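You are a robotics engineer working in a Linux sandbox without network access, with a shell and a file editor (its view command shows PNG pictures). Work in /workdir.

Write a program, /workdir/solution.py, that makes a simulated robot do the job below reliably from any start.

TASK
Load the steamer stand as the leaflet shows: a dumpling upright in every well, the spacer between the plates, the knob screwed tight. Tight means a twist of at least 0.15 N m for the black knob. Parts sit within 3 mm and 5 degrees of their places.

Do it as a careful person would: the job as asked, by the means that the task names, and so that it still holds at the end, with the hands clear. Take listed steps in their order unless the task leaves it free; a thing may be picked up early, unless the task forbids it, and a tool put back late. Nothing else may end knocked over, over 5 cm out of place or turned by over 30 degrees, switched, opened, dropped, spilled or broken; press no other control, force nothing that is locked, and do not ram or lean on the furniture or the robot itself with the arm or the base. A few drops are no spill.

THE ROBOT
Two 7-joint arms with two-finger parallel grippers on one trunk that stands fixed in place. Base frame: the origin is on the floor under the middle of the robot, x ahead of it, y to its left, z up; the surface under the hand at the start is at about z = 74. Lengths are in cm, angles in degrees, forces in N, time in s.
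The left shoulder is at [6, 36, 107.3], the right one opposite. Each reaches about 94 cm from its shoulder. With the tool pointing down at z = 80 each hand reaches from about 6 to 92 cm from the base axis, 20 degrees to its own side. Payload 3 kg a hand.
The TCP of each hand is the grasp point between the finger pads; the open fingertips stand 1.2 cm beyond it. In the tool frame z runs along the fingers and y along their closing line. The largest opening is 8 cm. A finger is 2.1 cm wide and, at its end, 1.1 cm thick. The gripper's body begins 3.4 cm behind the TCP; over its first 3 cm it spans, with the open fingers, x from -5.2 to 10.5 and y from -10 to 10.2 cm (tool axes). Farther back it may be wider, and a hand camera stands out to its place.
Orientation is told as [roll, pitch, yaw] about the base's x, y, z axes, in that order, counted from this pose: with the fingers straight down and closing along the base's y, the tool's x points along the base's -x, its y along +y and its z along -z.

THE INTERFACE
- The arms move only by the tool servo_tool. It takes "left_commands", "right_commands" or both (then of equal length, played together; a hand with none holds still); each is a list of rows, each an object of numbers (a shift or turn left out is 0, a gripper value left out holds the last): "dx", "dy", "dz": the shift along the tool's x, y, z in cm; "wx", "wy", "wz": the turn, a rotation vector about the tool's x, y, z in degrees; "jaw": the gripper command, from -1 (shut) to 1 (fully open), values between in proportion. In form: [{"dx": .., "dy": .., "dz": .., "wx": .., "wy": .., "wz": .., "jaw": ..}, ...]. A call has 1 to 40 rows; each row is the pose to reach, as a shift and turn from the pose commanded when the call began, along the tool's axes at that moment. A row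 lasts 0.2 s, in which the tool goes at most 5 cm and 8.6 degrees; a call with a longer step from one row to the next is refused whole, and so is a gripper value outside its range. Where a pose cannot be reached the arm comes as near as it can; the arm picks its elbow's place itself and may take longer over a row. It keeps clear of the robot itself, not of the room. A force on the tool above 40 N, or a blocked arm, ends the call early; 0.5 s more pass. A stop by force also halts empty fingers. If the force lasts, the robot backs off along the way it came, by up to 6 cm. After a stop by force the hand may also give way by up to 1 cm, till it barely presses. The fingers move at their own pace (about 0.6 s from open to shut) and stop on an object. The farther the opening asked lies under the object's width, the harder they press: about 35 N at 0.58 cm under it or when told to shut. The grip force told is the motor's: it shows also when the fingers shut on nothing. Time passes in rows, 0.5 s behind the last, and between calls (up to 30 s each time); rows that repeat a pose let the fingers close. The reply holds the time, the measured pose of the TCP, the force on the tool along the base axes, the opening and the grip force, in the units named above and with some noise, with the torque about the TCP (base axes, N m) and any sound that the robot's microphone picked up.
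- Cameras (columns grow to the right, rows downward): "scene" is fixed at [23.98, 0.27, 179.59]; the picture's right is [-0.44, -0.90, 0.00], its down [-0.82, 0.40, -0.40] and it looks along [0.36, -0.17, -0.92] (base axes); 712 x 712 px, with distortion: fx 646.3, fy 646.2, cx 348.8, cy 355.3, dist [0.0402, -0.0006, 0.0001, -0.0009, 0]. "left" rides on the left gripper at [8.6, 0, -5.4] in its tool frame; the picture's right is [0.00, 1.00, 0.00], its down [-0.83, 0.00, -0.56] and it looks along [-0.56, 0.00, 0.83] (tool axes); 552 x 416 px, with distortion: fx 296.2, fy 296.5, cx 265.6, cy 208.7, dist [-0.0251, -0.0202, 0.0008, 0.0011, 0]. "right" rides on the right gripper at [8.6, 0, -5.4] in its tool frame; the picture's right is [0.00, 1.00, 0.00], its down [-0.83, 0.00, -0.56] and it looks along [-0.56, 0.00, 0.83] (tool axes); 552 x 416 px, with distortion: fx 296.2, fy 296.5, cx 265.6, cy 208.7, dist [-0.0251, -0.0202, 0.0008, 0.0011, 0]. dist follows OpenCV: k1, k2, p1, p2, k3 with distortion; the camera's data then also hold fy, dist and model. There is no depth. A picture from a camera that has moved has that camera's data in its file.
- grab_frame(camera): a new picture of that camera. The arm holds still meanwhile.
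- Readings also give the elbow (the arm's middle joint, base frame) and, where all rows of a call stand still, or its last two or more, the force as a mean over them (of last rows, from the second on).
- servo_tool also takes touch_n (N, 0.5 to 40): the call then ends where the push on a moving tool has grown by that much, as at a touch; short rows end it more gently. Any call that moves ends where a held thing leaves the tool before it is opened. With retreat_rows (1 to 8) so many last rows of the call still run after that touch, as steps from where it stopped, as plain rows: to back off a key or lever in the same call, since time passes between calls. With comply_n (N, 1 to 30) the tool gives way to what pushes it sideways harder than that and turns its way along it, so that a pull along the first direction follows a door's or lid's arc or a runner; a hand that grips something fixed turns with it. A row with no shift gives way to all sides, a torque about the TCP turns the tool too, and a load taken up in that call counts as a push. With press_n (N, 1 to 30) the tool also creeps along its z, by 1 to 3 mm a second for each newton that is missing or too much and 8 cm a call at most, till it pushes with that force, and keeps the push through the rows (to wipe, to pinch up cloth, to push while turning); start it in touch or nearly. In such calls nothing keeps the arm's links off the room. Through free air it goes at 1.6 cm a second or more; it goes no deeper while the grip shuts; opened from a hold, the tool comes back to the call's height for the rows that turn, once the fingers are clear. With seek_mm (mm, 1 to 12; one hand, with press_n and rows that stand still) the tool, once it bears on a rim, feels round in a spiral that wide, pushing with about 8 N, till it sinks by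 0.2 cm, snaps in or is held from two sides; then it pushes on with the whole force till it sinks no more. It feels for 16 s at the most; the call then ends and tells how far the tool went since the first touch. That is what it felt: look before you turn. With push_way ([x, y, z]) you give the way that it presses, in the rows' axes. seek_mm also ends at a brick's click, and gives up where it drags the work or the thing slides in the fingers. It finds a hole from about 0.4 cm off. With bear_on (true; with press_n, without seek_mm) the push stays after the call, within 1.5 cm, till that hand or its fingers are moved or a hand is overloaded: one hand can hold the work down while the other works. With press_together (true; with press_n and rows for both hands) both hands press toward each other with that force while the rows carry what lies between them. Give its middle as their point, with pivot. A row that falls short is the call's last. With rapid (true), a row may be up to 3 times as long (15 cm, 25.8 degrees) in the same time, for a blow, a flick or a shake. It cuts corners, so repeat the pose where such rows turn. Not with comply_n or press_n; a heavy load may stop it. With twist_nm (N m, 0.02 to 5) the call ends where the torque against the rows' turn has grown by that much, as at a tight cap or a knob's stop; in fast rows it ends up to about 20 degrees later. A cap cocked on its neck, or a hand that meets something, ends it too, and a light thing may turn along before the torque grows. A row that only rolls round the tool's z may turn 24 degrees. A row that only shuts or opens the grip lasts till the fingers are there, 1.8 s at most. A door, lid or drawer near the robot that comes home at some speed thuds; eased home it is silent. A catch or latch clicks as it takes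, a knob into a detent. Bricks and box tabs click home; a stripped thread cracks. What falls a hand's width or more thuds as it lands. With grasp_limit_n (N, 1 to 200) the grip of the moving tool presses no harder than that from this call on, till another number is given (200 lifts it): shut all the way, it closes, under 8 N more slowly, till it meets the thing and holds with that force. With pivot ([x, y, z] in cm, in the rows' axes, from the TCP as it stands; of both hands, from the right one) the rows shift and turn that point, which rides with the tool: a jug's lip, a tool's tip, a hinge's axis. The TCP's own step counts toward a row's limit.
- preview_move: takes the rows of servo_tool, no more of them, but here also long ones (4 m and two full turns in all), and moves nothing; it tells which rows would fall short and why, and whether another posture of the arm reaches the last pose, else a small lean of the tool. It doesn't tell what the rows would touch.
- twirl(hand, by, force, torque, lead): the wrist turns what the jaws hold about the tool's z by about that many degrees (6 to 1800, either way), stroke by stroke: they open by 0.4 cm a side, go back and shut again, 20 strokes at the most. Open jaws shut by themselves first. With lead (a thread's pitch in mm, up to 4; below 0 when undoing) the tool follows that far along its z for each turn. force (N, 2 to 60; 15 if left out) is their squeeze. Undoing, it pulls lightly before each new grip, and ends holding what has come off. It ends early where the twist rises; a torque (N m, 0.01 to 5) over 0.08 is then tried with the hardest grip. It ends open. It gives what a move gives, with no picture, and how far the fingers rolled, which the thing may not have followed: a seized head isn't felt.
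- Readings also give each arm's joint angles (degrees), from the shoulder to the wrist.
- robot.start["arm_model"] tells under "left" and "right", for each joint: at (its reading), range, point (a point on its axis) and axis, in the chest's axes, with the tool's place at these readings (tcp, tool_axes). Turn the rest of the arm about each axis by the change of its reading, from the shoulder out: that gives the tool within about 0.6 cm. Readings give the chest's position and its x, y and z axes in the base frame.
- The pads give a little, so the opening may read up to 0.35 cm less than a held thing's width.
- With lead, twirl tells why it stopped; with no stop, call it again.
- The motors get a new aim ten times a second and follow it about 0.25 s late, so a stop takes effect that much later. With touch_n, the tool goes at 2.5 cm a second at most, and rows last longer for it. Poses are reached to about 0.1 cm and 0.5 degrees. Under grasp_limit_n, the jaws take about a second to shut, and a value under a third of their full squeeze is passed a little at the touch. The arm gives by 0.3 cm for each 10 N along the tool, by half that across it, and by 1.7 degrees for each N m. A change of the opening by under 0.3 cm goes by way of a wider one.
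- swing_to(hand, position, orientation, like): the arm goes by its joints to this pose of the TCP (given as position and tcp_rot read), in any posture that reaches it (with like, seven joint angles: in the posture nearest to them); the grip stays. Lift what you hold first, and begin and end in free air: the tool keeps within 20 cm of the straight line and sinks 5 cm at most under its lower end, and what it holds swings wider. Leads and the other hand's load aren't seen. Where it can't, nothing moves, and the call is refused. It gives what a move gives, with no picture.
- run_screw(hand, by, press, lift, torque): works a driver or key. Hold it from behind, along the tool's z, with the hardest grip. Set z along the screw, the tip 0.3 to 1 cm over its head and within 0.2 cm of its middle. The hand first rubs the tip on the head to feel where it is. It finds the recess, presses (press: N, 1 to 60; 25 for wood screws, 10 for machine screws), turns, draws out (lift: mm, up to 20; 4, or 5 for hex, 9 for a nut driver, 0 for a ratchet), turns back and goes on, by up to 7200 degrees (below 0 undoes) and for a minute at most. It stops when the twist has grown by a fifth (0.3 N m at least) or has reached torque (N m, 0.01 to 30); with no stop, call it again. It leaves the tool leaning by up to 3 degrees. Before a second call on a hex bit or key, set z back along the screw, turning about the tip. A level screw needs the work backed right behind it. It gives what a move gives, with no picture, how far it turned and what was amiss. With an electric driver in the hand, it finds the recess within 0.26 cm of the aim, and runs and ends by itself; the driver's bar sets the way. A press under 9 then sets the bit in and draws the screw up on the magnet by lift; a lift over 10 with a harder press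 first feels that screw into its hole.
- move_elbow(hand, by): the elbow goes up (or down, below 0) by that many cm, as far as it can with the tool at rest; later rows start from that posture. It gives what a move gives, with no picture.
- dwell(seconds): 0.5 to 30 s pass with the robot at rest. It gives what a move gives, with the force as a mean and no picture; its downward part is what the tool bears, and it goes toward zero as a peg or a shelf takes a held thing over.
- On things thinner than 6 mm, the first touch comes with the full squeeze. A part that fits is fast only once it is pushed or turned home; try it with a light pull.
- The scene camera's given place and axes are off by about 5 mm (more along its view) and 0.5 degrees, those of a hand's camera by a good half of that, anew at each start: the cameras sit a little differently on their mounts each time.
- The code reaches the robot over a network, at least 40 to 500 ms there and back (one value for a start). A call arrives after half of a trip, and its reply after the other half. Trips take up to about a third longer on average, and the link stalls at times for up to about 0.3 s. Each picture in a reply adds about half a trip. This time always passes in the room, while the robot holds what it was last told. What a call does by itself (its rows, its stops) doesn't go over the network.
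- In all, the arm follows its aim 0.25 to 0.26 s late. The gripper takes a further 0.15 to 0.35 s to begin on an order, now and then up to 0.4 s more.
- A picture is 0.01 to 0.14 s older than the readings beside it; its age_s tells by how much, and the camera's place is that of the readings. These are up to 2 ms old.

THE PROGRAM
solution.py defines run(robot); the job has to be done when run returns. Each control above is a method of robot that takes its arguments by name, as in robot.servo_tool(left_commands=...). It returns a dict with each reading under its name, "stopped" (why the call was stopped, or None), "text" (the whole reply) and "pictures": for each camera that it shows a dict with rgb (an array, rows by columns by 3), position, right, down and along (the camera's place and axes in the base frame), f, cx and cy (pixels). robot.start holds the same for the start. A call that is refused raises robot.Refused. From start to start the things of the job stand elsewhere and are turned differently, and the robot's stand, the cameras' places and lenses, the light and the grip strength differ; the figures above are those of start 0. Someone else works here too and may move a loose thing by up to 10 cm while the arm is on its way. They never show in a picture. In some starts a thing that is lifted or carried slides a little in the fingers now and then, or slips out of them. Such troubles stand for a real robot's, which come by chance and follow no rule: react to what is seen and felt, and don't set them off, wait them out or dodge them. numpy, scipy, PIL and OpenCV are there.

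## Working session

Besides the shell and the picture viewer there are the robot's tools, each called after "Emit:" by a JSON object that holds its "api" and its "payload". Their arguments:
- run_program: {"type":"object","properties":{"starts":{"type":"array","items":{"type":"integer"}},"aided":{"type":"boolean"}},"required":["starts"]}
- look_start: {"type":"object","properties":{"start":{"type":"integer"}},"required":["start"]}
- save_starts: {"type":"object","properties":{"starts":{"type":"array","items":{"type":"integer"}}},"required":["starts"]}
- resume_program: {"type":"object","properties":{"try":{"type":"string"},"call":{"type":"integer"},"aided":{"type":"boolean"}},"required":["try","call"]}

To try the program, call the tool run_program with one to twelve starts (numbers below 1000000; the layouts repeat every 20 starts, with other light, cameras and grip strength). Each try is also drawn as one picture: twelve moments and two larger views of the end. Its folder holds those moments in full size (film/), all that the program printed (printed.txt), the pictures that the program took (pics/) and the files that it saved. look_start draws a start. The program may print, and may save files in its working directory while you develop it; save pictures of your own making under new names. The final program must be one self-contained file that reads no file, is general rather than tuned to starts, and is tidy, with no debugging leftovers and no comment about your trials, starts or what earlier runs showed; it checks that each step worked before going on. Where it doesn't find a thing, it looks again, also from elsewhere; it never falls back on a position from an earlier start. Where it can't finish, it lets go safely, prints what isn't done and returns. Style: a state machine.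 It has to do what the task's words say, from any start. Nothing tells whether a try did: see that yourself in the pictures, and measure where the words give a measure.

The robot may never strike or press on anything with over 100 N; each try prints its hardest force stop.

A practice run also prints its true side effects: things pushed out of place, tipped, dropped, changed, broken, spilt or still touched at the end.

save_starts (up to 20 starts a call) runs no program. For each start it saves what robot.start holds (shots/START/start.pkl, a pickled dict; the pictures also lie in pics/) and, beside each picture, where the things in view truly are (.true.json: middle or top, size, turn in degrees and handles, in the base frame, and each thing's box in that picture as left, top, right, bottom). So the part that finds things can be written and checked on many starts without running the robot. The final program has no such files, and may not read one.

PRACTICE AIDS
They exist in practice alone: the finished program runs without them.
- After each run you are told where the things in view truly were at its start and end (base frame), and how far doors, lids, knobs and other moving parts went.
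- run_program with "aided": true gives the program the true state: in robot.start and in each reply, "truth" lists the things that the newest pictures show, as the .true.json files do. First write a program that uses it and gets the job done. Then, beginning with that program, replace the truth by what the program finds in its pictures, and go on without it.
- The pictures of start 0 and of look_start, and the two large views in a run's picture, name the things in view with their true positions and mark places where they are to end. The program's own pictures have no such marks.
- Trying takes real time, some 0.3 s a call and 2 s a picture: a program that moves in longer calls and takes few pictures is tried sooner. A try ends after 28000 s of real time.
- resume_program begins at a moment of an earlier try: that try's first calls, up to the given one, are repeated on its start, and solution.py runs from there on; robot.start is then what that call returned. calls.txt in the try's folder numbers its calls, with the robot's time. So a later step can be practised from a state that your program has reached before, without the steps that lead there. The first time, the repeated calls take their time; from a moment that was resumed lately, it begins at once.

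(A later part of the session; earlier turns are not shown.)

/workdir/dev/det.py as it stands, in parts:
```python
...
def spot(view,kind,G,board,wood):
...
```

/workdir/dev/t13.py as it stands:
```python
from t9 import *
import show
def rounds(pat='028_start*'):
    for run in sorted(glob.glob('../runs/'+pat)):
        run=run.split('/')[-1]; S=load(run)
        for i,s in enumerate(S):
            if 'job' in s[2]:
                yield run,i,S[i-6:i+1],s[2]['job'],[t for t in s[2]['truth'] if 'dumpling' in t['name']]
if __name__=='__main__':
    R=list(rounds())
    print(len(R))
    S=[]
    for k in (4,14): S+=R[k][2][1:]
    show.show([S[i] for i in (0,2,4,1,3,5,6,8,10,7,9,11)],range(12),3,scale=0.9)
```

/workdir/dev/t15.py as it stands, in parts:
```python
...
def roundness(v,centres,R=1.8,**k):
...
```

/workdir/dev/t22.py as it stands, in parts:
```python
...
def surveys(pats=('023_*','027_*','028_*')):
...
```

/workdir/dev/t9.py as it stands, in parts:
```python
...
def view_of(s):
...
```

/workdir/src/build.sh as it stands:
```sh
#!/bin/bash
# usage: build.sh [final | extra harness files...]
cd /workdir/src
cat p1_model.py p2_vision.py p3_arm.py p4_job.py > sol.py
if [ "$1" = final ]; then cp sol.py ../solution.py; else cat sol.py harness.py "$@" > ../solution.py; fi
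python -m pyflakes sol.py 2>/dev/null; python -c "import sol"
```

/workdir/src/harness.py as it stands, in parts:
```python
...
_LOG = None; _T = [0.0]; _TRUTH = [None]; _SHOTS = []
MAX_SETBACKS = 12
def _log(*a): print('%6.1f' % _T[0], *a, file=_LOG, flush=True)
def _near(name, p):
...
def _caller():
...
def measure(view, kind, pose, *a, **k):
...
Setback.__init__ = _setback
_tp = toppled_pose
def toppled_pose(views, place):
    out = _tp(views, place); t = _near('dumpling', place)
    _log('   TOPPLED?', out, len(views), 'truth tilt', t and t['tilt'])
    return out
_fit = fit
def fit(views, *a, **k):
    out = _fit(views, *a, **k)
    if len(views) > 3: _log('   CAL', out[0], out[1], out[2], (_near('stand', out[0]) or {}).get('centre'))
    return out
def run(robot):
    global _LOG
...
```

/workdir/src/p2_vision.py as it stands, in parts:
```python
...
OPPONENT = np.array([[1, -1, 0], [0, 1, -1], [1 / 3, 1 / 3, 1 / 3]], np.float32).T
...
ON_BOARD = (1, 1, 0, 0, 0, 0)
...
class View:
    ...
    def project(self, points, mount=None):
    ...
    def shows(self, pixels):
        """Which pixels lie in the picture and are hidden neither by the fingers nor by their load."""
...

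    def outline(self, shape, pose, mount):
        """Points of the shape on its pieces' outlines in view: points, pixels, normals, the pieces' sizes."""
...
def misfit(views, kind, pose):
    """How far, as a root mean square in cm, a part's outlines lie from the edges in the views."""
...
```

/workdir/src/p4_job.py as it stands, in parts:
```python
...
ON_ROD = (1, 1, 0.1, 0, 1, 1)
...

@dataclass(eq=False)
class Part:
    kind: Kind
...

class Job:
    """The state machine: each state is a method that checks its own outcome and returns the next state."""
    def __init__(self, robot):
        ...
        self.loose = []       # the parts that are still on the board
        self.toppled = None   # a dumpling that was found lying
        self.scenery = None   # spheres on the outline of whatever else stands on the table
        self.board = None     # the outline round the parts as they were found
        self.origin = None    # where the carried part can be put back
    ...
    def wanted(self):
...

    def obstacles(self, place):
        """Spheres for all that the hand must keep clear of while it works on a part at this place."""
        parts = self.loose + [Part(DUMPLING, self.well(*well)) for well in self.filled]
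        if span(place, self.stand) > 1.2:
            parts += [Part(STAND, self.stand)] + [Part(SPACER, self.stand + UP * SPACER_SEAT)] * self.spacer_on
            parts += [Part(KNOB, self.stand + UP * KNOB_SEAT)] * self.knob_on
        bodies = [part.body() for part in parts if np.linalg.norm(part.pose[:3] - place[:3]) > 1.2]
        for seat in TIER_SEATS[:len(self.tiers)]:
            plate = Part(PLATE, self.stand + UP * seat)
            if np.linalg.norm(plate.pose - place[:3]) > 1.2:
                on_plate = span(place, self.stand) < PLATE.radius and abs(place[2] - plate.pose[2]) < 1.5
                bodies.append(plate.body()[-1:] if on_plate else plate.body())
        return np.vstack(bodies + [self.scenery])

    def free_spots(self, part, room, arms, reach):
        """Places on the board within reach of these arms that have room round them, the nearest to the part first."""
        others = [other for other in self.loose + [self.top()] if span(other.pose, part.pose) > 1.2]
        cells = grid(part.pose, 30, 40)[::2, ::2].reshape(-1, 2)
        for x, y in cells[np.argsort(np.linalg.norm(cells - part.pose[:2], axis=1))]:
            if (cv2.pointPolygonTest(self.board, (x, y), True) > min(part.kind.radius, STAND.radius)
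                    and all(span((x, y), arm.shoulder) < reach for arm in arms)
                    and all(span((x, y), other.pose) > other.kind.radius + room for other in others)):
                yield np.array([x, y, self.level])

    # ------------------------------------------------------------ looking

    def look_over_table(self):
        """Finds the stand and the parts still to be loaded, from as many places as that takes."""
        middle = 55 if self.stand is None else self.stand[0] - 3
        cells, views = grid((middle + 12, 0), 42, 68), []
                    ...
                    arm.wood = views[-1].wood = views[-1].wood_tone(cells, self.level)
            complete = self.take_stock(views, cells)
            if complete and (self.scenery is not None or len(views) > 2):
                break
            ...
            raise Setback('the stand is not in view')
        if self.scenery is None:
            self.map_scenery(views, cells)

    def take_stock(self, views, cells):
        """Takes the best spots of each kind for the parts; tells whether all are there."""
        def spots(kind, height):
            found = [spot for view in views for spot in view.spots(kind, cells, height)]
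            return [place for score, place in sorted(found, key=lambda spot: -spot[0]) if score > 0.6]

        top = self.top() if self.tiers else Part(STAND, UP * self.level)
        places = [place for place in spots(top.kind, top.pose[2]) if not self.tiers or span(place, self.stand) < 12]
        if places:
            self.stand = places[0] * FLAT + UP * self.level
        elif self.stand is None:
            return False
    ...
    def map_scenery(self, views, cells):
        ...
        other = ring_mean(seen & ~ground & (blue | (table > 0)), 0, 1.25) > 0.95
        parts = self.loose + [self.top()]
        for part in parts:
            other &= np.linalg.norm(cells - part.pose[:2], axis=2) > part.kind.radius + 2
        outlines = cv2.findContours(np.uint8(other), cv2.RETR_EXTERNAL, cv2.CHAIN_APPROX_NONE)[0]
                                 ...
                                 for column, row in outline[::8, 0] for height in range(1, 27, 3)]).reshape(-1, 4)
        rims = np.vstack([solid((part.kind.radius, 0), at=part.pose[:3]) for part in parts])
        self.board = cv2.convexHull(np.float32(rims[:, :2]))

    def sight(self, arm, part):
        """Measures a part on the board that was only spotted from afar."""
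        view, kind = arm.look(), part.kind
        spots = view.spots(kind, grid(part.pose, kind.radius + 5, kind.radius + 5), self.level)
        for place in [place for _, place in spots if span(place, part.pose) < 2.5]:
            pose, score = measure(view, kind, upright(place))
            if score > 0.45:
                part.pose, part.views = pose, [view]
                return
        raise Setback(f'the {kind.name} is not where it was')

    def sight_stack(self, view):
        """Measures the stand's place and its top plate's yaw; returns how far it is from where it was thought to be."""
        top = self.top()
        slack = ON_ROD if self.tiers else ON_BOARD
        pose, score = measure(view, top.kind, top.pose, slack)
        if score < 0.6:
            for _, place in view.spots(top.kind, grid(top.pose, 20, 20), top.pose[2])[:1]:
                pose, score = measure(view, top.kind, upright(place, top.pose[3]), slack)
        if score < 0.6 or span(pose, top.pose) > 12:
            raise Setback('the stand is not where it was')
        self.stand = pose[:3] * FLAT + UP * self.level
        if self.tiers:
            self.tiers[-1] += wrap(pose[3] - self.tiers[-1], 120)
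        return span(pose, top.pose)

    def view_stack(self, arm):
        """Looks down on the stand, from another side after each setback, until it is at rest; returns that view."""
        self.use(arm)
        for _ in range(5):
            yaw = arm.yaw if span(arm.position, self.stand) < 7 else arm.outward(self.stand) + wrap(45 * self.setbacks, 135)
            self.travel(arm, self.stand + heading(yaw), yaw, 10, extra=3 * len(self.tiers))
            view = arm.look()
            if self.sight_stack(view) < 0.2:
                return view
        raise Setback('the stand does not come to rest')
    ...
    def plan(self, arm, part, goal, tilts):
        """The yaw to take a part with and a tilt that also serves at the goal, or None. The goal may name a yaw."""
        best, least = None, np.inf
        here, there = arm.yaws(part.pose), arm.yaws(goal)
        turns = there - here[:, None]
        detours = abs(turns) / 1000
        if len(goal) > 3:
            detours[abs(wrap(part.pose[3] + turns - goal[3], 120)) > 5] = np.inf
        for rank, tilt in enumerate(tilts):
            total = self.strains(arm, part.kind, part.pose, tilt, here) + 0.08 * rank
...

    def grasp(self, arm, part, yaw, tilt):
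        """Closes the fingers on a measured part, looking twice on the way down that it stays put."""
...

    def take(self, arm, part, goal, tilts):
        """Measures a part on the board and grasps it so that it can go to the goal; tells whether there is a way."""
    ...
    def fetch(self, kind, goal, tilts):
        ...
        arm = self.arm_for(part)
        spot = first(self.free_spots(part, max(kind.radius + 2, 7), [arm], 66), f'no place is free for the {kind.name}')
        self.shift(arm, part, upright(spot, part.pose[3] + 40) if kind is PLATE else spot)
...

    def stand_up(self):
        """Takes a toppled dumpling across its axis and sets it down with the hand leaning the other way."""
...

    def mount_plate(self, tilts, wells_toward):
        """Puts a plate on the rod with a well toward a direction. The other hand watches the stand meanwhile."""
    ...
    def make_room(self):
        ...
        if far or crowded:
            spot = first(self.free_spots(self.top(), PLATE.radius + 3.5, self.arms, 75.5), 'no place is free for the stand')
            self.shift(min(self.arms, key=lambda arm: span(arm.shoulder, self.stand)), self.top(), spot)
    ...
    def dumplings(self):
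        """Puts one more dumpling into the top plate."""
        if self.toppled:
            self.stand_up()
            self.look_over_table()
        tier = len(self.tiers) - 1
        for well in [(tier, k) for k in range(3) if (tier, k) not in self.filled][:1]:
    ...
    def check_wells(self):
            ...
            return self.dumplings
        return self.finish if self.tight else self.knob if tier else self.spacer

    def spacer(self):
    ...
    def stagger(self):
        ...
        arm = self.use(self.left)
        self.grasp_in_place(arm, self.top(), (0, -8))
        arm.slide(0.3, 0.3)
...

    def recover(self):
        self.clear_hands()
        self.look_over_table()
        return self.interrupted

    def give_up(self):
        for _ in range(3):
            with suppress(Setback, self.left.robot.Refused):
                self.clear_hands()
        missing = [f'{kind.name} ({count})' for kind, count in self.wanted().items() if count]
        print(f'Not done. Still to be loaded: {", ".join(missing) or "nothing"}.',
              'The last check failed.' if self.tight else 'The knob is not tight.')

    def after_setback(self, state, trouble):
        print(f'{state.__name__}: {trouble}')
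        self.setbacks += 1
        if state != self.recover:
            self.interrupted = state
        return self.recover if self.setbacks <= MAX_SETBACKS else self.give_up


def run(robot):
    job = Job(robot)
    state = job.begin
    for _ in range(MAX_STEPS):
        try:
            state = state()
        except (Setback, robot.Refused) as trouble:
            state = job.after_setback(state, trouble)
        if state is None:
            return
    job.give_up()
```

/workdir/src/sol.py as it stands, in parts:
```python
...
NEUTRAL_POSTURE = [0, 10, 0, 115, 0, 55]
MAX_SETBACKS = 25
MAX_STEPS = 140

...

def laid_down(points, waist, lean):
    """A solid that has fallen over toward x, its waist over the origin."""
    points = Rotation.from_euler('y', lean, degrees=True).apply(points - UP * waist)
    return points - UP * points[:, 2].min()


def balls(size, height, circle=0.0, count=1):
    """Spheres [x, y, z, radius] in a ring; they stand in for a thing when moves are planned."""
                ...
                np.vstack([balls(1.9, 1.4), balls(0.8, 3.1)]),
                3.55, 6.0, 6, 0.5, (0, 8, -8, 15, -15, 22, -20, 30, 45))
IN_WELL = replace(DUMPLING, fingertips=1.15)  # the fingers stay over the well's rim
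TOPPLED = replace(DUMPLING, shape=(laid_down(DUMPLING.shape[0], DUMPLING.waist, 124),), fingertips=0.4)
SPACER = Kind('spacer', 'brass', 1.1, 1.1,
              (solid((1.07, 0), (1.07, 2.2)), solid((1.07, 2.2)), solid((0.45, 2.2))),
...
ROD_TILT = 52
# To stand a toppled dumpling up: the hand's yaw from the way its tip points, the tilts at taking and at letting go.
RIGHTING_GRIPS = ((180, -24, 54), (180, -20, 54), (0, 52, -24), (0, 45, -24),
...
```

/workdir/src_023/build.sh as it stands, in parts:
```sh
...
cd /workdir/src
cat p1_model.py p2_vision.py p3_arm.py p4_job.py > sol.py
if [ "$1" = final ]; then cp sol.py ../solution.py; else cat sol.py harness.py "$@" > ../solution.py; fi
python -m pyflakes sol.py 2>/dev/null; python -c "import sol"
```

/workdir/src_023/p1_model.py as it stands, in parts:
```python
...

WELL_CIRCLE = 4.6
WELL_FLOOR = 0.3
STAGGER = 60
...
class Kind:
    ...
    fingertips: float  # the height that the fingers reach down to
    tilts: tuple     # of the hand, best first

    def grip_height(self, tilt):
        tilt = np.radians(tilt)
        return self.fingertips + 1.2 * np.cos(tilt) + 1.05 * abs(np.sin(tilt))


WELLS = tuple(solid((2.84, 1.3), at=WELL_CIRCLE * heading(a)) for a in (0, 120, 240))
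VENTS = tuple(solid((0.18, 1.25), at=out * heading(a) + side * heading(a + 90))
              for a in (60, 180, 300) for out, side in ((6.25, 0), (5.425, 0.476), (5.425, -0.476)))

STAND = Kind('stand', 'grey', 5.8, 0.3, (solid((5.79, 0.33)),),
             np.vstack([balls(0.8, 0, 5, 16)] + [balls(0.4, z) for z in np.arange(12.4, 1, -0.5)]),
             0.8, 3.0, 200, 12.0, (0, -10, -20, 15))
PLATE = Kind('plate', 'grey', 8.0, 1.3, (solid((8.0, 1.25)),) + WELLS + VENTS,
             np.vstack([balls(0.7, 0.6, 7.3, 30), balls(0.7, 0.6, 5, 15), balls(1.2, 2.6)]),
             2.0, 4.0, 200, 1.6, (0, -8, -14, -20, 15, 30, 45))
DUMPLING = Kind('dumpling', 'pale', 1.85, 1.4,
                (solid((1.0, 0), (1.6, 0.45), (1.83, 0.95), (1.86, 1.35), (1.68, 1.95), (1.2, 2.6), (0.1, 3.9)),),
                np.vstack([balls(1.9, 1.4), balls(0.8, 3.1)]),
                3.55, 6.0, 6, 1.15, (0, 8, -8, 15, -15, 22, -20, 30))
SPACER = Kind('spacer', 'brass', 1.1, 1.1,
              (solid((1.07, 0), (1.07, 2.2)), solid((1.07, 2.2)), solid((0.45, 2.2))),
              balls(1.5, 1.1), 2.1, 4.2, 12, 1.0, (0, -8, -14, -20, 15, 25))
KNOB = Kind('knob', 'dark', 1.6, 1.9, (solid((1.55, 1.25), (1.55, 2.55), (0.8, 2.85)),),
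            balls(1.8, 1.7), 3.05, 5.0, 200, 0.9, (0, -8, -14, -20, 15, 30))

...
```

```bash
cd /workdir/dev; cat > t23.py <<'E'
from t22 import *
BOARD_SIZE=(35,86)
def find_board(views, cells, height):
    evidence, counts = 0, 0
    for view in views:
        tones, seen = view.tones(cells, height)
        red, yellow = (tones - view.wood).T[:2].swapaxes(1,2)
        likeness = np.where(np.hypot(red, yellow) < 0.2, np.clip(red - yellow, -0.08, 0.05), -0.08)
        evidence += np.where(view.colours(cells, height)['leaf'], 0.05, likeness) * seen
        counts += seen
    evidence = (evidence / np.maximum(counts, 1))[::2, ::2]
    best = []
    for angle in range(-90, 90, 2):
        corners = cv2.boxPoints(((0, 0), BOARD_SIZE, angle))
        kernel = cv2.fillConvexPoly(np.zeros((201, 201)), np.int32(np.round(corners[:, ::-1] / (2 * CELL))) + 100, 1)
        fits = cv2.filter2D(evidence+0.08, -1, kernel/kernel.sum(), borderType=cv2.BORDER_CONSTANT)
        best.append((fits.max(), angle, cells[::2, ::2].reshape(-1, 2)[fits.argmax()]))
    return max(best,key=lambda b:b[0])
for run,V,S in surveys():
    cells=grid((67,0),42,68)
    tb=np.array([t for s in S[:8] for t in s[2]['truth'] if t['name'].endswith('stand')][0]['centre'])+[5,0,0]
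    t0=time.time(); r=find_board(V,cells,74.5); r2=find_board(V[:2],cells,74.5)
    print(run,r[2]-tb[:2],r[1],'%.3f'%r[0],r2[2]-tb[:2],r2[1],'%.1fs'%(time.time()-t0))
E
python t23.py
```

```text
023_start1 [0. 0.] 0 0.079 [0. 0.] 0 2.5s
023_start10 [-0.5  0.5] 0 0.080 [-0.5  0.5] 0 2.3s
023_start12 [ 1.5 -0.2] 0 0.082 [ 1.5 -0.2] 0 2.3s
023_start13 [0.  0.5] 0 0.082 [0.  0.5] 0 2.2s
023_start14 [-0.2  0.1] 0 0.088 [-0.2  0.1] 0 2.1s
023_start2 [-0.7 -0.3] 0 0.087 [-0.2 -0.3] 0 2.3s
023_start4 [-0.2  0.1] 0 0.087 [-0.2  0.1] 0 2.3s
023_start5 [-0.6  1.7] 0 0.087 [-0.6  1.7] 0 2.3s
023_start6 [-0.2  0.3] 0 0.087 [-0.2  0.3] 0 2.5s
023_start7 [-1.9  2. ] 0 0.087 [-1.9  2. ] 0 2.6s
023_start8 [-1.   2.4] 0 0.085 [-1.   2.4] 0 2.5s
023_start9 [0. 0.] 0 0.086 [0.  0.5] 0 2.6s
027_start11 [-0.5  0.5] 0 0.082 [0.  0.5] 0 2.6s
027_start15 [0. 0.] 0 0.087 [0. 0.] 0 2.7s
027_start16 [-0.5  0.5] 0 0.086 [0.  0.5] 0 2.6s
027_start17 [-0.4 -0.2] 0 0.087 [-0.4 -0.2] 0 2.9s
027_start18 [0. 0.] 0 0.078 [0. 0.] 0 2.9s
027_start19 [-0.5  0. ] 0 0.089 [-0.5  0. ] 0 2.5s
028_start20 [-0.1  0.1] 2 0.092 [-0.1  0.1] 2 2.6s
028_start22 [-0.2  0.2] 0 0.086 [-0.2  0.2] 0 2.6s
028_start27 [-1.9  2. ] 0 0.085 [-1.9  2. ] 0 2.9s
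028_start33 [-0.5  0. ] 0 0.083 [-0.5  0. ] 0 3.1s
028_start39 [-0.5  0. ] 0 0.087 [0. 0.] 0 2.9s
```

```bash
cd /workdir; rm -rf src_027; cp -r src src_027; cd src; python - <<'E'
import re
def sub(path, old, new, count=1):
    s=open(path).read()
    assert s.count(old)>=1, (path, old)
    open(path,'w').write(s.replace(old,new,count))

# ---- model
p='p1_model.py'
sub(p,"WELL_CIRCLE = 4.6\n","BOARD_SIZE = (35, 86)\nWELL_CIRCLE = 4.6\n")
sub(p,"MAX_SETBACKS = 25\nMAX_STEPS = 140","MAX_SETBACKS = 40\nMAX_STEPS = 300")
sub(p,'''def laid_down(points, waist, lean):
    """A solid that has fallen over toward x, its waist over the origin."""
    points = Rotation.from_euler('y', lean, degrees=True).apply(points - UP * waist)
    return points - UP * points[:, 2].min()


''','')
sub(p,'''    tilts: tuple     # of the hand, best first

''','''    tilts: tuple     # of the hand, best first
    rests: tuple = ()  # the leans at which it may come to lie after a fall
    foot: float = 0    # the radius that it stands on
    lean: float = 0

''')
sub(p,'''        return self.fingertips + 1.2 * np.cos(tilt) + 1.05 * abs(np.sin(tilt))

''','''        return self.fingertips + 1.2 * np.cos(tilt) + 1.05 * abs(np.sin(tilt))

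    def lying(self, lean):
        """The same thing fallen over toward its yaw, its waist over its place."""
        points = np.vstack(self.shape + (solid((self.foot, 0)),)) - UP * self.waist
        points = Rotation.from_euler('y', lean, degrees=True).apply(points)
        return replace(self, shape=(points - UP * points[:, 2].min(),), fingertips=0.4, rests=(), lean=lean)


@dataclass(eq=False)
class Part:
    kind: Kind
    pose: np.ndarray
    views: list = field(default_factory=list)  # taken on the way down to it

    def body(self):
        return self.kind.body + np.r_[self.pose[:3], 0]

''')
sub(p,"(0, 8, -8, 15, -15, 22, -20, 30, 45))","(0, 8, -8, 15, -15, 22, -20, 30, 45), rests=(49, 100, 124))")
sub(p,'''IN_WELL = replace(DUMPLING, fingertips=1.15)  # the fingers stay over the well's rim
TOPPLED = replace(DUMPLING, shape=(laid_down(DUMPLING.shape[0], DUMPLING.waist, 124),), fingertips=0.4)
''','''ON_PLATE = replace(DUMPLING, gape=5.4, fingertips=1.15, rests=())  # the fingers stay over the wells' rims
''')
sub(p,"(0, -8, -14, -20, 15, 25))","(0, -8, -14, -20, 15, 25), rests=(90,))")
sub(p,"(0, -8, -14, -20, 15, 30))","(0, -8, -14, -20, 15, 30), rests=(63, 90, 180), foot=0.75)")
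s=open(p).read(); s=s[:s.index("# To stand a toppled dumpling up")]+"RIGHTING_TILTS = (-24, -20, -10, 0, 10, 22, 32, 42, 53)\n"; open(p,'w').write(s)

# ---- vision
p='p2_vision.py'
sub(p,'''    def outline(self, shape, pose, mount):''','''    def roundness(self, middles):
        """How much of a dumpling's round outline shows about each of these middles."""
        tones = np.log(self.rgb) @ OPPONENT * np.float32([2, 2, 1])
        slopes = cv2.Sobel(tones, -1, 1, 0, scale=1 / 8) + 1j * cv2.Sobel(tones, -1, 0, 1, scale=1 / 8)
        grain = (slopes ** 2).sum(2) / ((abs(slopes) ** 2).sum(2) + 0.03 ** 2)
        rays = middles - self.place
        across = np.cross(rays, self.axes[:, 1])
        across, along = (way / np.linalg.norm(way, axis=1, keepdims=True) for way in (across, np.cross(rays, across)))
        centres, angles, total = self.project(middles), range(0, 360, 12), 0
        # A well's hollow is shaded in rings all through, so an inner ring counts against.
        for radius, weight in ((1.8, 1), (1.4, -0.5)):
            for x, y, _ in map(heading, angles):
                pixels = self.project(middles + radius * (x * across + y * along))
                found = ndimage.map_coordinates(grain, pixels.T[::-1], order=1)
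                total += weight * self.shows(pixels) * (found * np.exp(-2j * np.angle((pixels - centres) @ [1, 1j]))).real
        return total / len(angles)

    def outline(self, shape, pose, mount):''')
s=open(p).read(); s=s[:s.index("def toppled_pose")]+'''def toppled(views, kind, place):
    """The part as it lies, if it fits the views clearly better lying than standing; else None."""
    reaches = (10, 6, 4)
    standing = fit(views, kind.shape[:1], upright(place), ON_BOARD, reaches + (4,))[0]
    limit, found = 0.85 * min(misfit(views, form, standing) for form in (kind, kind.lying(0))), None
    for form in map(kind.lying, kind.rests):
        for yaw in range(0, 360, 30):
            pose = fit(views, form.shape, upright(standing, yaw), (1, 1, 0, 30, 0, 0), reaches)[0]
            if misfit(views, form, pose) < limit:
                limit, found = misfit(views, form, pose), Part(form, pose)
    return found


def search(view, part, slack):
    """The pose of a stand or plate, sought round where it was and where its colour shows; else None."""
    spots = view.spots(part.kind, grid(part.pose, 20, 20), part.pose[2])[:1]
    middles = [part.pose[:3]] + [place for _, place in spots if span(place, part.pose) < 14]
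    for shift in [0] + [size * heading(angle) for size in (1.5, 3) for angle in range(0, 360, 45)]:
        for middle in middles:
            pose, score = measure(view, part.kind, upright(middle + shift, part.pose[3]), slack)
            if score > 0.6:
                return pose
    return None


def dumplings_about(views, plate, level):
    """The round things on a plate and on the board next to it: (score, place on what bears them), best first."""
    cells = grid(plate, 12, 12).reshape(-1, 2)
    out = np.linalg.norm(cells - plate[:2], axis=1)
    places = np.c_[cells, np.where(out < PLATE.radius + 0.3, plate[2] + WELL_FLOOR, level)][out > 2.6]
    scores = np.max([np.mean([view.roundness(places + UP * height) for view in views], axis=0)
                     for height in (1.4, 1.9, 2.4)], axis=0)
    found = []
    while scores.max() > 0.3:
        found.append((scores.max(), places[scores.argmax()]))
        scores[np.linalg.norm(places[:, :2] - found[-1][1][:2], axis=1) < 3.1] = 0
    return found


def find_board(views, cells, height):
    """The corners of the rectangle that best covers the leaf and the board's wood, which is redder than the table's."""
    evidence, counts = 0, 0
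    for view in views:
        tones, seen = view.tones(cells, height)
        red, yellow, _ = np.moveaxis(tones - view.wood, 2, 0)
        likeness = np.clip(red - yellow + 0.08, 0, 0.13) * (np.hypot(red, yellow) < 0.2)
        evidence += np.where(view.colours(cells, height)['leaf'], 0.13, likeness) * seen
        counts += seen
    evidence, options = (evidence / np.maximum(counts, 1))[::2, ::2], []
    for angle in range(-90, 90, 2):
        corners = cv2.boxPoints(((0, 0), BOARD_SIZE, angle))
        kernel = cv2.fillConvexPoly(np.zeros((201, 201)), np.int32(np.round(corners[:, ::-1] / (2 * CELL))) + 100, 1)
        cover = cv2.filter2D(evidence, -1, kernel / kernel.sum(), borderType=cv2.BORDER_CONSTANT)
        options.append((cover.max(), corners + cells[::2, ::2].reshape(-1, 2)[cover.argmax()]))
    return np.float32(max(options, key=lambda option: option[0])[1])
'''; open(p,'w').write(s)

# ---- job
p='p4_job.py'
s=open(p).read()
a=s.index("@dataclass(eq=False)\nclass Part"); b=s.index("class Job:")
s=s[:a]+s[b:]
s=s.replace("IN_WELL","ON_PLATE")
open(p,'w').write(s)
sub(p,"self.toppled = None   # a dumpling that was found lying","self.suspect = None   # a part that may be lying on its side")
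sub(p,"self.board = None     # the outline round the parts as they were found","self.board = None     # its corners")
s=open(p).read()
a=s.index("    def obstacles(self, place):"); b=s.index("    # ------------------------------------------------------------ looking")
s=s[:a]+'''    def obstacles(self, place):
        """Spheres for all that the hand must keep clear of while it works on a part at this place."""
        parts = self.loose + [Part(DUMPLING, self.well(*well)) for well in self.filled]
        parts += [Part(PLATE, self.stand + UP * seat) for seat in TIER_SEATS[:len(self.tiers)]]
        if span(place, self.stand) > 1.2:
            parts += [Part(STAND, self.stand)] + [Part(SPACER, self.stand + UP * SPACER_SEAT)] * self.spacer_on
            parts += [Part(KNOB, self.stand + UP * KNOB_SEAT)] * self.knob_on
        bodies = [self.scenery]
        for part in parts:
            if np.linalg.norm(part.pose[:3] - place[:3]) > 1.5:
                bears = part.kind is PLATE and span(place, part.pose) < PLATE.radius + 0.4 and 0.2 < place[2] - part.pose[2] < 1.5
                bodies.append(part.body()[-1:] if bears else part.body())
        return np.vstack(bodies)

    def margin(self, place):
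        """How far a place is inside the board's edge."""
        return cv2.pointPolygonTest(self.board, (float(place[0]), float(place[1])), True)

    def free_spots(self, part, rooms, arms, reach):
        """Places on the board within reach of these arms that have room round them, the nearest to the part first."""
        others = [other for other in self.loose + [self.top()] if span(other.pose, part.pose) > 1.5 or other.kind.name != part.kind.name]
        cells = grid(part.pose, 30, 40)[::3, ::3].reshape(-1, 2)
        for room in rooms:
            for cell in cells[np.argsort(np.linalg.norm(cells - part.pose[:2], axis=1))]:
                if (self.margin(cell) > 6.5 and all(span(cell, arm.shoulder) < reach for arm in arms)
                        and all(span(cell, other.pose) > other.kind.radius + room for other in others)):
                    yield np.r_[cell, self.level]

'''+s[b:]
open(p,'w').write(s)
sub(p,'''            complete = self.take_stock(views, cells)
''','''            if self.scenery is None:
                self.board = find_board(views, cells, self.level)
            complete = self.take_stock(views, cells)
''')
sub(p,'''            found = [spot for view in views for spot in view.spots(kind, cells, height)]
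            return [place for score, place in sorted(found, key=lambda spot: -spot[0]) if score > 0.6]
''','''            found = sorted((spot for view in views for spot in view.spots(kind, cells, height)), key=lambda spot: -spot[0])
            return [place for score, place in found if score > 0.6 and self.margin(place) > -1]
''')
sub(p,'''        if places:
            self.stand = places[0] * FLAT + UP * self.level
''','''        if places and (not self.tiers or span(places[0], self.stand) > 5):
            self.stand = places[0] * FLAT + UP * self.level
''')
sub(p,'''        parts = self.loose + [self.top()]
        for part in parts:
            other &=''','''        for part in self.loose + [self.top()]:
            other &=''')
sub(p,'''        rims = np.vstack([solid((part.kind.radius, 0), at=part.pose[:3]) for part in parts])
        self.board = cv2.convexHull(np.float32(rims[:, :2]))
''','')
s=open(p).read()
a=s.index("    def sight(self, arm, part):"); b=s.index("    def view_stack(self, arm):")
s=s[:a]+'''    def sight(self, arm, part):
        """Measures a part on the board that was only spotted from afar."""
        view, kind = arm.look(), part.kind
        spots = view.spots(kind, grid(part.pose, kind.radius + 5, kind.radius + 5), self.level)
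        guesses = [place for _, place in spots if span(place, part.pose) < 2.5] + [part.pose]
        pose, score = max((measure(view, kind, upright(guess)) for guess in guesses), key=lambda found: found[1])
        if score < 0.38:
            raise Setback(f'the {kind.name} is not where it was')
        part.pose, part.views = pose, [view]

    def sight_stack(self, view):
        """Measures the stand's place and its top plate's yaw; returns how far it is from where it was thought to be."""
        top = self.top()
        pose = search(view, top, ON_ROD if self.tiers else ON_BOARD)
        if pose is None and len(self.on_board(PLATE)) < self.wanted()[PLATE]:
            pose = search(view, Part(PLATE, upright(self.stand + UP * TIER_SEATS[len(self.tiers)])), ON_ROD)
            if pose is not None:
                self.tiers.append(pose[3])
        if pose is None:
            raise Setback('the stand is not where it was')
        self.stand = pose[:3] * FLAT + UP * self.level
        if self.tiers:
            self.tiers[-1] += wrap(pose[3] - self.tiers[-1], 120)
        return span(pose, top.pose)

    def circle(self, arm, place, back=0, tilt=0):
        """Views of a place from three sides."""
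        self.use(arm).open(8)
        views = []
        for yaw in arm.outward(place) + np.array([-80, 0, 80]):
            self.travel(arm, place[:3] - back * heading(yaw), yaw, tilt, extra=0.4 * (place[2] - self.level) - 1)
            views.append(arm.look())
        return views

'''+s[b:]
open(p,'w').write(s)
sub(p,'''        best, least = None, np.inf
        here, there = arm.yaws(part.pose), arm.yaws(goal)
        turns = there - here[:, None]
        detours = abs(turns) / 1000
''','''        best, least = None, np.inf
        here, there = arm.yaws(part.pose), arm.yaws(goal)
        turns = there - here[:, None]
        detours = abs(turns) / 1000
        if self.setbacks:  # each new attempt favours another side
            detours += 0.15 * np.cos(np.radians(here[:, None] + 100 * self.setbacks))
''')
s=open(p).read()
a=s.index("    def grasp(self, arm, part, yaw, tilt):"); b=s.index("    def take(self, arm, part, goal, tilts):")
s=s[:a]+'''    def hover(self, arm, part, yaw, tilt):
        arm.open(part.kind.gape)
        if span(arm.position, part.pose) > 2 or abs(arm.tilt - tilt) + abs(arm.yaw - yaw) > 5:
            self.travel(arm, part.pose, yaw, tilt)
        arm.go(self.grip_point(part.kind, part.pose, yaw, tilt) + 5 * UP, yaw, tilt, step=2.5)

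    def straddle(self, arm, part, yaw, tilt):
        point = self.grip_point(part.kind, part.pose, yaw, tilt)
        arm.go(point, yaw, tilt, step=1, touch_n=5)
        arm.settle(point, tolerance=0.1)

    def close_on(self, arm, part, tilt):
        arm.grip(part.kind)
        self.origin, self.turn, self.tilt = part.pose[:3], part.pose[3] - arm.yaw, tilt
        self.offset = (part.pose[:3] - arm.position) @ arm.axes * [1, 0, 1]
        self.loose = [other for other in self.loose if span(other.pose, part.pose) > 1.5]

    def grasp(self, arm, part, yaw, tilt):
        """Closes the fingers on a measured part, looking twice on the way down that it stays put and stands upright."""
        kind = part.kind
        slack = ON_ROD if kind is PLATE and span(part.pose, self.stand) < 1 else ON_BOARD
        self.hover(arm, part, yaw, tilt)
        above = arm.look()
        pose, score = measure(above, kind, part.pose, slack)
        if score < 0.33 or span(pose, part.pose) > 0.8:
            raise Setback(f'the {kind.name} has moved')
        part.pose = pose
        self.straddle(arm, part, yaw, tilt)
        close = arm.look()
        if kind.rests and toppled(part.views + [above, close], kind, pose):
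            self.suspect = part
            raise Setback(f'the {kind.name} does not stand upright')
        again, score = measure(close, kind, pose, slack)
        if score < 0.3 or span(again, pose) > 0.6:
            raise Setback(f'the {kind.name} is not between the fingers')
        self.close_on(arm, part, tilt)

    def grip_in_place(self, arm, part, tilts):
        grip = self.plan(arm, part, part.pose[:3], tilts)
        if not grip:
            raise Setback(f'the hand cannot get at the {part.kind.name}')
        return grip

'''+s[b:]
s=s.replace("self.free_spots(part, max(kind.radius + 2, 7), [arm], 66)","self.free_spots(part, [max(kind.radius + 2, 7), kind.radius + 2], [arm], 66)")
s=s.replace("self.free_spots(self.top(), PLATE.radius + 3.5, self.arms, 75.5)","self.free_spots(self.top(), [PLATE.radius + 3.5], self.arms, 75.5)")
s=s.replace('''                self.grasp_in_place(arm, Part(ON_PLATE, pose), DUMPLING.tilts)
''','''                part = Part(ON_PLATE, pose)
                self.grasp(arm, part, *self.grip_in_place(arm, part, ON_PLATE.tilts))
''')
s=s.replace("self.grasp_in_place(arm, self.top(), (0, -8))","self.grasp(arm, self.top(), *self.grip_in_place(arm, self.top(), (0, -8)))")
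a=s.index("    def stand_up(self):"); b=s.index("    def mount_plate(")
s=s[:a]+'''    def righting_grip(self, arm, part):
        """The yaw and tilt to take a toppled part with, and the tilt that then brings it nearest to upright."""
        lean, yaws, options = np.radians(part.kind.lean), arm.yaws(part.pose), []
        axis = np.cos(lean) * UP + np.sin(lean) * heading(part.pose[3])
        ups = np.array([attitude(0, tilt)[2] for tilt in RIGHTING_TILTS])
        for tilt in RIGHTING_TILTS:
            for yaw, cost in zip(yaws, self.strains(arm, part.kind, part.pose, tilt, yaws)):
                leans = np.degrees(np.arccos(np.clip(ups @ (axis @ attitude(yaw, tilt)), -1, 1)))
                options += [(cost + max(left, 8) / 15 + (abs(tilt) + abs(after)) / 300, yaw, tilt, after)
                            for left, after in zip(leans, RIGHTING_TILTS)]
        if np.isinf(min(options)[0]):
            raise Setback(f'the hand cannot get at the toppled {part.kind.name}')
        return min(options)[1:]

    def set_aside(self, arm, part):
        """Puts the carried part down where the hand has room; returns that place."""
        spots = (spot for spot in self.free_spots(part, (8, 6, 4), [arm], 72)
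                 if self.strains(arm, part.kind, spot, self.tilt, arm.yaws(spot)).min() < 1)
        self.origin = first(spots, f'no place is free for the {part.kind.name}')
        self.set_down(arm, self.origin)
        return self.origin

'''+s[b:]
s=s.replace('''        if self.toppled:
            self.stand_up()
            self.look_over_table()
''','')
s=s.replace('''        return self.finish if self.tight else self.knob if tier else self.spacer
''','''        if not tier:
            return self.spacer
        return self.finish if self.tight else self.screw if self.knob_on else self.knob
''')
a=s.index("    def recover(self):"); b=s.index("    def give_up(self):")
s=s[:a]+'''    def recover(self):
        self.clear_hands()
        self.look_over_table()
        return self.stand_up if self.suspect else self.gather_strays

    def stand_up(self):
        """Takes a toppled part across its axis and sets it down with the hand leaning the other way."""
        suspect, self.suspect = self.suspect, None
        place = min([part.pose for part in self.on_board(suspect.kind) if span(part.pose, suspect.pose) < 4] or [suspect.pose],
                    key=lambda pose: span(pose, suspect.pose))
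        arm = self.arm_for(suspect)
        part = toppled(self.circle(arm, place, back=8, tilt=-15), suspect.kind, place)
        if not part:
            return self.gather_strays
        yaw, tilt, after = self.righting_grip(arm, part)
        self.grasp(arm, part, yaw, tilt)
        self.tilt, self.offset = after, -part.kind.grip_height(after) * UP @ attitude(0, after)
        self.suspect = Part(suspect.kind, upright(self.set_aside(arm, part)))
        return self.recover

    def gather_strays(self):
        """Looks on and round the plates for dumplings that have fallen there, and puts them back on the board."""
        short = len(self.on_board(DUMPLING)) < self.wanted()[DUMPLING]
        self.view_stack(self.right)
        tier = len(self.tiers) - 1
        seated = {well: self.well(*well) for well in self.filled if well[0] == tier}
        for plate in [self.top()] * bool(self.tiers) + self.on_board(PLATE) * short:
            arm = self.arm_for(plate)
            for score, place in dumplings_about(self.circle(arm, plate.pose), plate.pose, self.level):
                known = [well for well in seated if span(place, seated[well]) < 1.5]
                if known:
                    del seated[known[0]]
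                elif (short or score > 0.42) and all(span(place, part.pose) > 2.5 for part in self.loose):
                    part = Part(ON_PLATE if place[2] > self.level else DUMPLING, upright(place))
                    yaw, tilt = self.grip_in_place(arm, part, part.kind.tilts)
                    self.hover(arm, part, yaw, tilt)
                    self.straddle(arm, part, yaw, tilt)
                    self.close_on(arm, part, tilt)
                    self.suspect = Part(DUMPLING, upright(self.set_aside(arm, part)))
                    return self.recover
        if seated:
            self.filled -= seated.keys()
            self.interrupted = self.dumplings
            return self.recover
        return self.interrupted

'''+s[b:]
s=s.replace("if state != self.recover:","if state not in (self.recover, self.stand_up, self.gather_strays):")
open(p,'w').write(s)

p='harness.py'
s=open(p).read()
a=s.index("_tp = toppled_pose"); b=s.index("_fit = fit")
s=s[:a]+'''_tp = toppled
def toppled(views, kind, place):
    out = _tp(views, kind, place); t = _near(kind.name, place)
    _log('   TOPPLED?', _caller().split('/')[-2], out and (out.kind.lean, out.pose[:4]), len(views), 'truth tilt', t and t['tilt'], t and t['centre'])
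    return out
_da = dumplings_about
def dumplings_about(views, plate, level):
    out = _da(views, plate, level)
    _log('   ROUND', [('%.2f' % s, p, '%.1f' % span(_near('dumpling', p)['centre'], p) if _near('dumpling', p) else '') for s, p in out])
    return out
'''+s[b:]
s=s.replace("MAX_SETBACKS = 12","MAX_SETBACKS = 16")
open(p,'w').write(s)
E
./build.sh; cd ../dev; cat > t24.py <<'E'
from t13 import *
pos=[];neg=[]
for run,i,S,job,T in rounds():
    V=[view_of(S[k]) for k in (2,4,6)]; t0=time.time()
    out=dumplings_about(V,job['stand']+UP*2.2,job['level']); txt=''
    for sc,p in out:
        t=min(T,key=lambda t:span(t['centre'],p)); d=span(t['centre'],p)
        txt+=' %s%.2f(r%.1f z%.1f d%.1f)'%('+' if d<1.2 else 'X',sc,span(p,job['stand']),p[2]-75,d)
    print(run[4:],i,sum(t['centre'][2]>78 for t in T),sum(t['centre'][2]<78 and span(t['centre'],job['stand'])<12.5 for t in T),txt,'%.1fs'%(time.time()-t0))
E
python t24.py
```

```text
start20 35 1 0  +0.44(r4.8 z2.5 d0.2) 3.9s
start20 45 1 1  +0.74(r11.7 z0.0 d0.7) +0.45(r4.8 z2.5 d0.2) 4.1s
start20 55 2 1  +0.70(r11.7 z0.0 d0.7) +0.50(r4.8 z2.5 d0.0) +0.36(r4.1 z2.5 d0.7) 4.0s
start20 65 3 1  +0.72(r11.5 z0.0 d0.8) +0.55(r3.9 z2.5 d0.1) +0.49(r4.8 z2.5 d0.1) +0.41(r4.4 z2.5 d0.6) 4.2s
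start20 75 3 1  +0.69(r11.5 z0.0 d0.8) +0.56(r3.9 z2.5 d0.1) +0.45(r5.0 z2.5 d0.2) +0.40(r4.6 z2.5 d0.5) 4.3s
start22 35 1 0  +0.46(r4.5 z2.5 d0.1) 4.1s
start22 45 1 1  +0.72(r11.1 z0.0 d0.7) +0.47(r4.5 z2.5 d0.1) 4.2s
start22 55 2 1  +0.68(r11.1 z0.0 d0.7) +0.52(r4.8 z2.5 d0.2) +0.45(r4.5 z2.5 d0.1) 3.3s
start22 67 2 1  +0.69(r11.1 z0.0 d0.7) +0.51(r4.8 z2.5 d0.1) +0.48(r4.5 z2.5 d0.1) 3.2s
start22 80 2 1  +0.66(r11.1 z0.0 d0.7) +0.50(r4.8 z2.5 d0.1) +0.45(r4.5 z2.5 d0.1) 3.5s
start27 35 1 0  +0.49(r4.8 z2.5 d0.1) 3.4s
start27 45 2 0  +0.48(r4.5 z2.5 d0.0) +0.47(r5.3 z2.5 d0.7) 3.4s
start27 55 2 0  +0.49(r5.2 z2.5 d0.8) +0.46(r4.5 z2.5 d0.1) 3.5s
start27 65 3 0  +0.49(r5.3 z2.5 d0.1) +0.48(r4.6 z2.5 d0.1) +0.41(r3.6 z2.5 d0.4) 2.5s
start27 75 4 0  +0.56(r7.1 z2.5 d0.1) +0.52(r5.0 z2.5 d0.1) +0.48(r4.6 z2.5 d0.1) +0.41(r4.0 z2.5 d0.2) 2.5s
start33 36 0 0  3.2s
start33 46 0 1  +0.42(r11.3 z0.0 d0.5) 2.8s
start33 56 1 1  +0.46(r11.1 z0.0 d0.6) +0.44(r4.6 z2.5 d0.5) 3.5s
start33 66 2 1  +0.53(r5.2 z2.5 d0.1) +0.45(r11.1 z0.0 d0.6) +0.40(r4.6 z2.5 d0.7) 3.9s
start33 83 2 1  +0.56(r5.2 z2.5 d0.1) +0.44(r11.1 z0.0 d0.7) +0.44(r4.6 z2.5 d0.7) 3.7s
start39 35 1 0  +0.53(r4.9 z2.5 d0.2) 3.6s
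start39 45 1 0  +0.42(r4.8 z2.5 d0.3) 2.9s
start39 55 2 0  +0.45(r4.8 z2.5 d0.1) +0.32(r3.2 z2.5 d0.3) 2.4s
start39 65 3 0  +0.46(r4.8 z2.5 d0.1) +0.44(r5.3 z2.5 d0.4) +0.40(r3.2 z2.5 d0.1) 2.2s
start39 75 3 0  +0.50(r4.8 z2.5 d0.1) +0.41(r5.4 z2.5 d0.5) +0.32(r3.2 z2.5 d0.1) 2.2s
```

```bash
cd /workdir/src; python - <<'E'
p='p2_vision.py'; s=open(p).read(); s=s.replace("while scores.max() > 0.3:","while scores.max() > 0.22:"); open(p,'w').write(s)
p='p4_job.py'; s=open(p).read(); s=s.replace("elif (short or score > 0.42) and","elif score > (0.3 if short else 0.42) and"); open(p,'w').write(s)
E
cat > x_slip.py <<'E'

# experiment: forced drops of dumplings
def _hook(job):
    normal=job.carry_to; count=[0]; rng=[None]
    def carry_to(arm,goal_of,yaws=None):
        if rng[0] is None: rng[0]=np.random.default_rng(int(abs(job.stand[0]*100)))
        if arm.load is DUMPLING:
            count[0]+=1
            if count[0] in (2,4,6):
                if count[0]==4: job.travel(arm,job.stand+rng[0].uniform(3,6)*heading(rng[0].uniform(0,360)),arm.yaw,0)
                else:
                    here=arm.position; job.rise(arm)
                    inward=job.stand-here; inward[2]=0
                    arm.go(here*FLAT+inward*rng[0].uniform(0,0.3)+UP*(job.level+TRAVEL),arm.yaw,job.tilt+(45 if arm.strainless(job) else -22))
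                    arm.go(arm.position-UP*8)
                arm.open(6); arm.servo([{}]*5)
                raise Setback('forced drop')
        return normal(arm,goal_of,yaws)
    job.carry_to=carry_to
    job.upper_plate.__func__
    Arm.strainless=lambda arm,job: np.isfinite(strain(arm,arm.position-UP*8,arm.yaw,job.tilt+45,6,job.obstacles(arm.position)))
E
./build.sh x_slip.py
```

```text
(no output)
```

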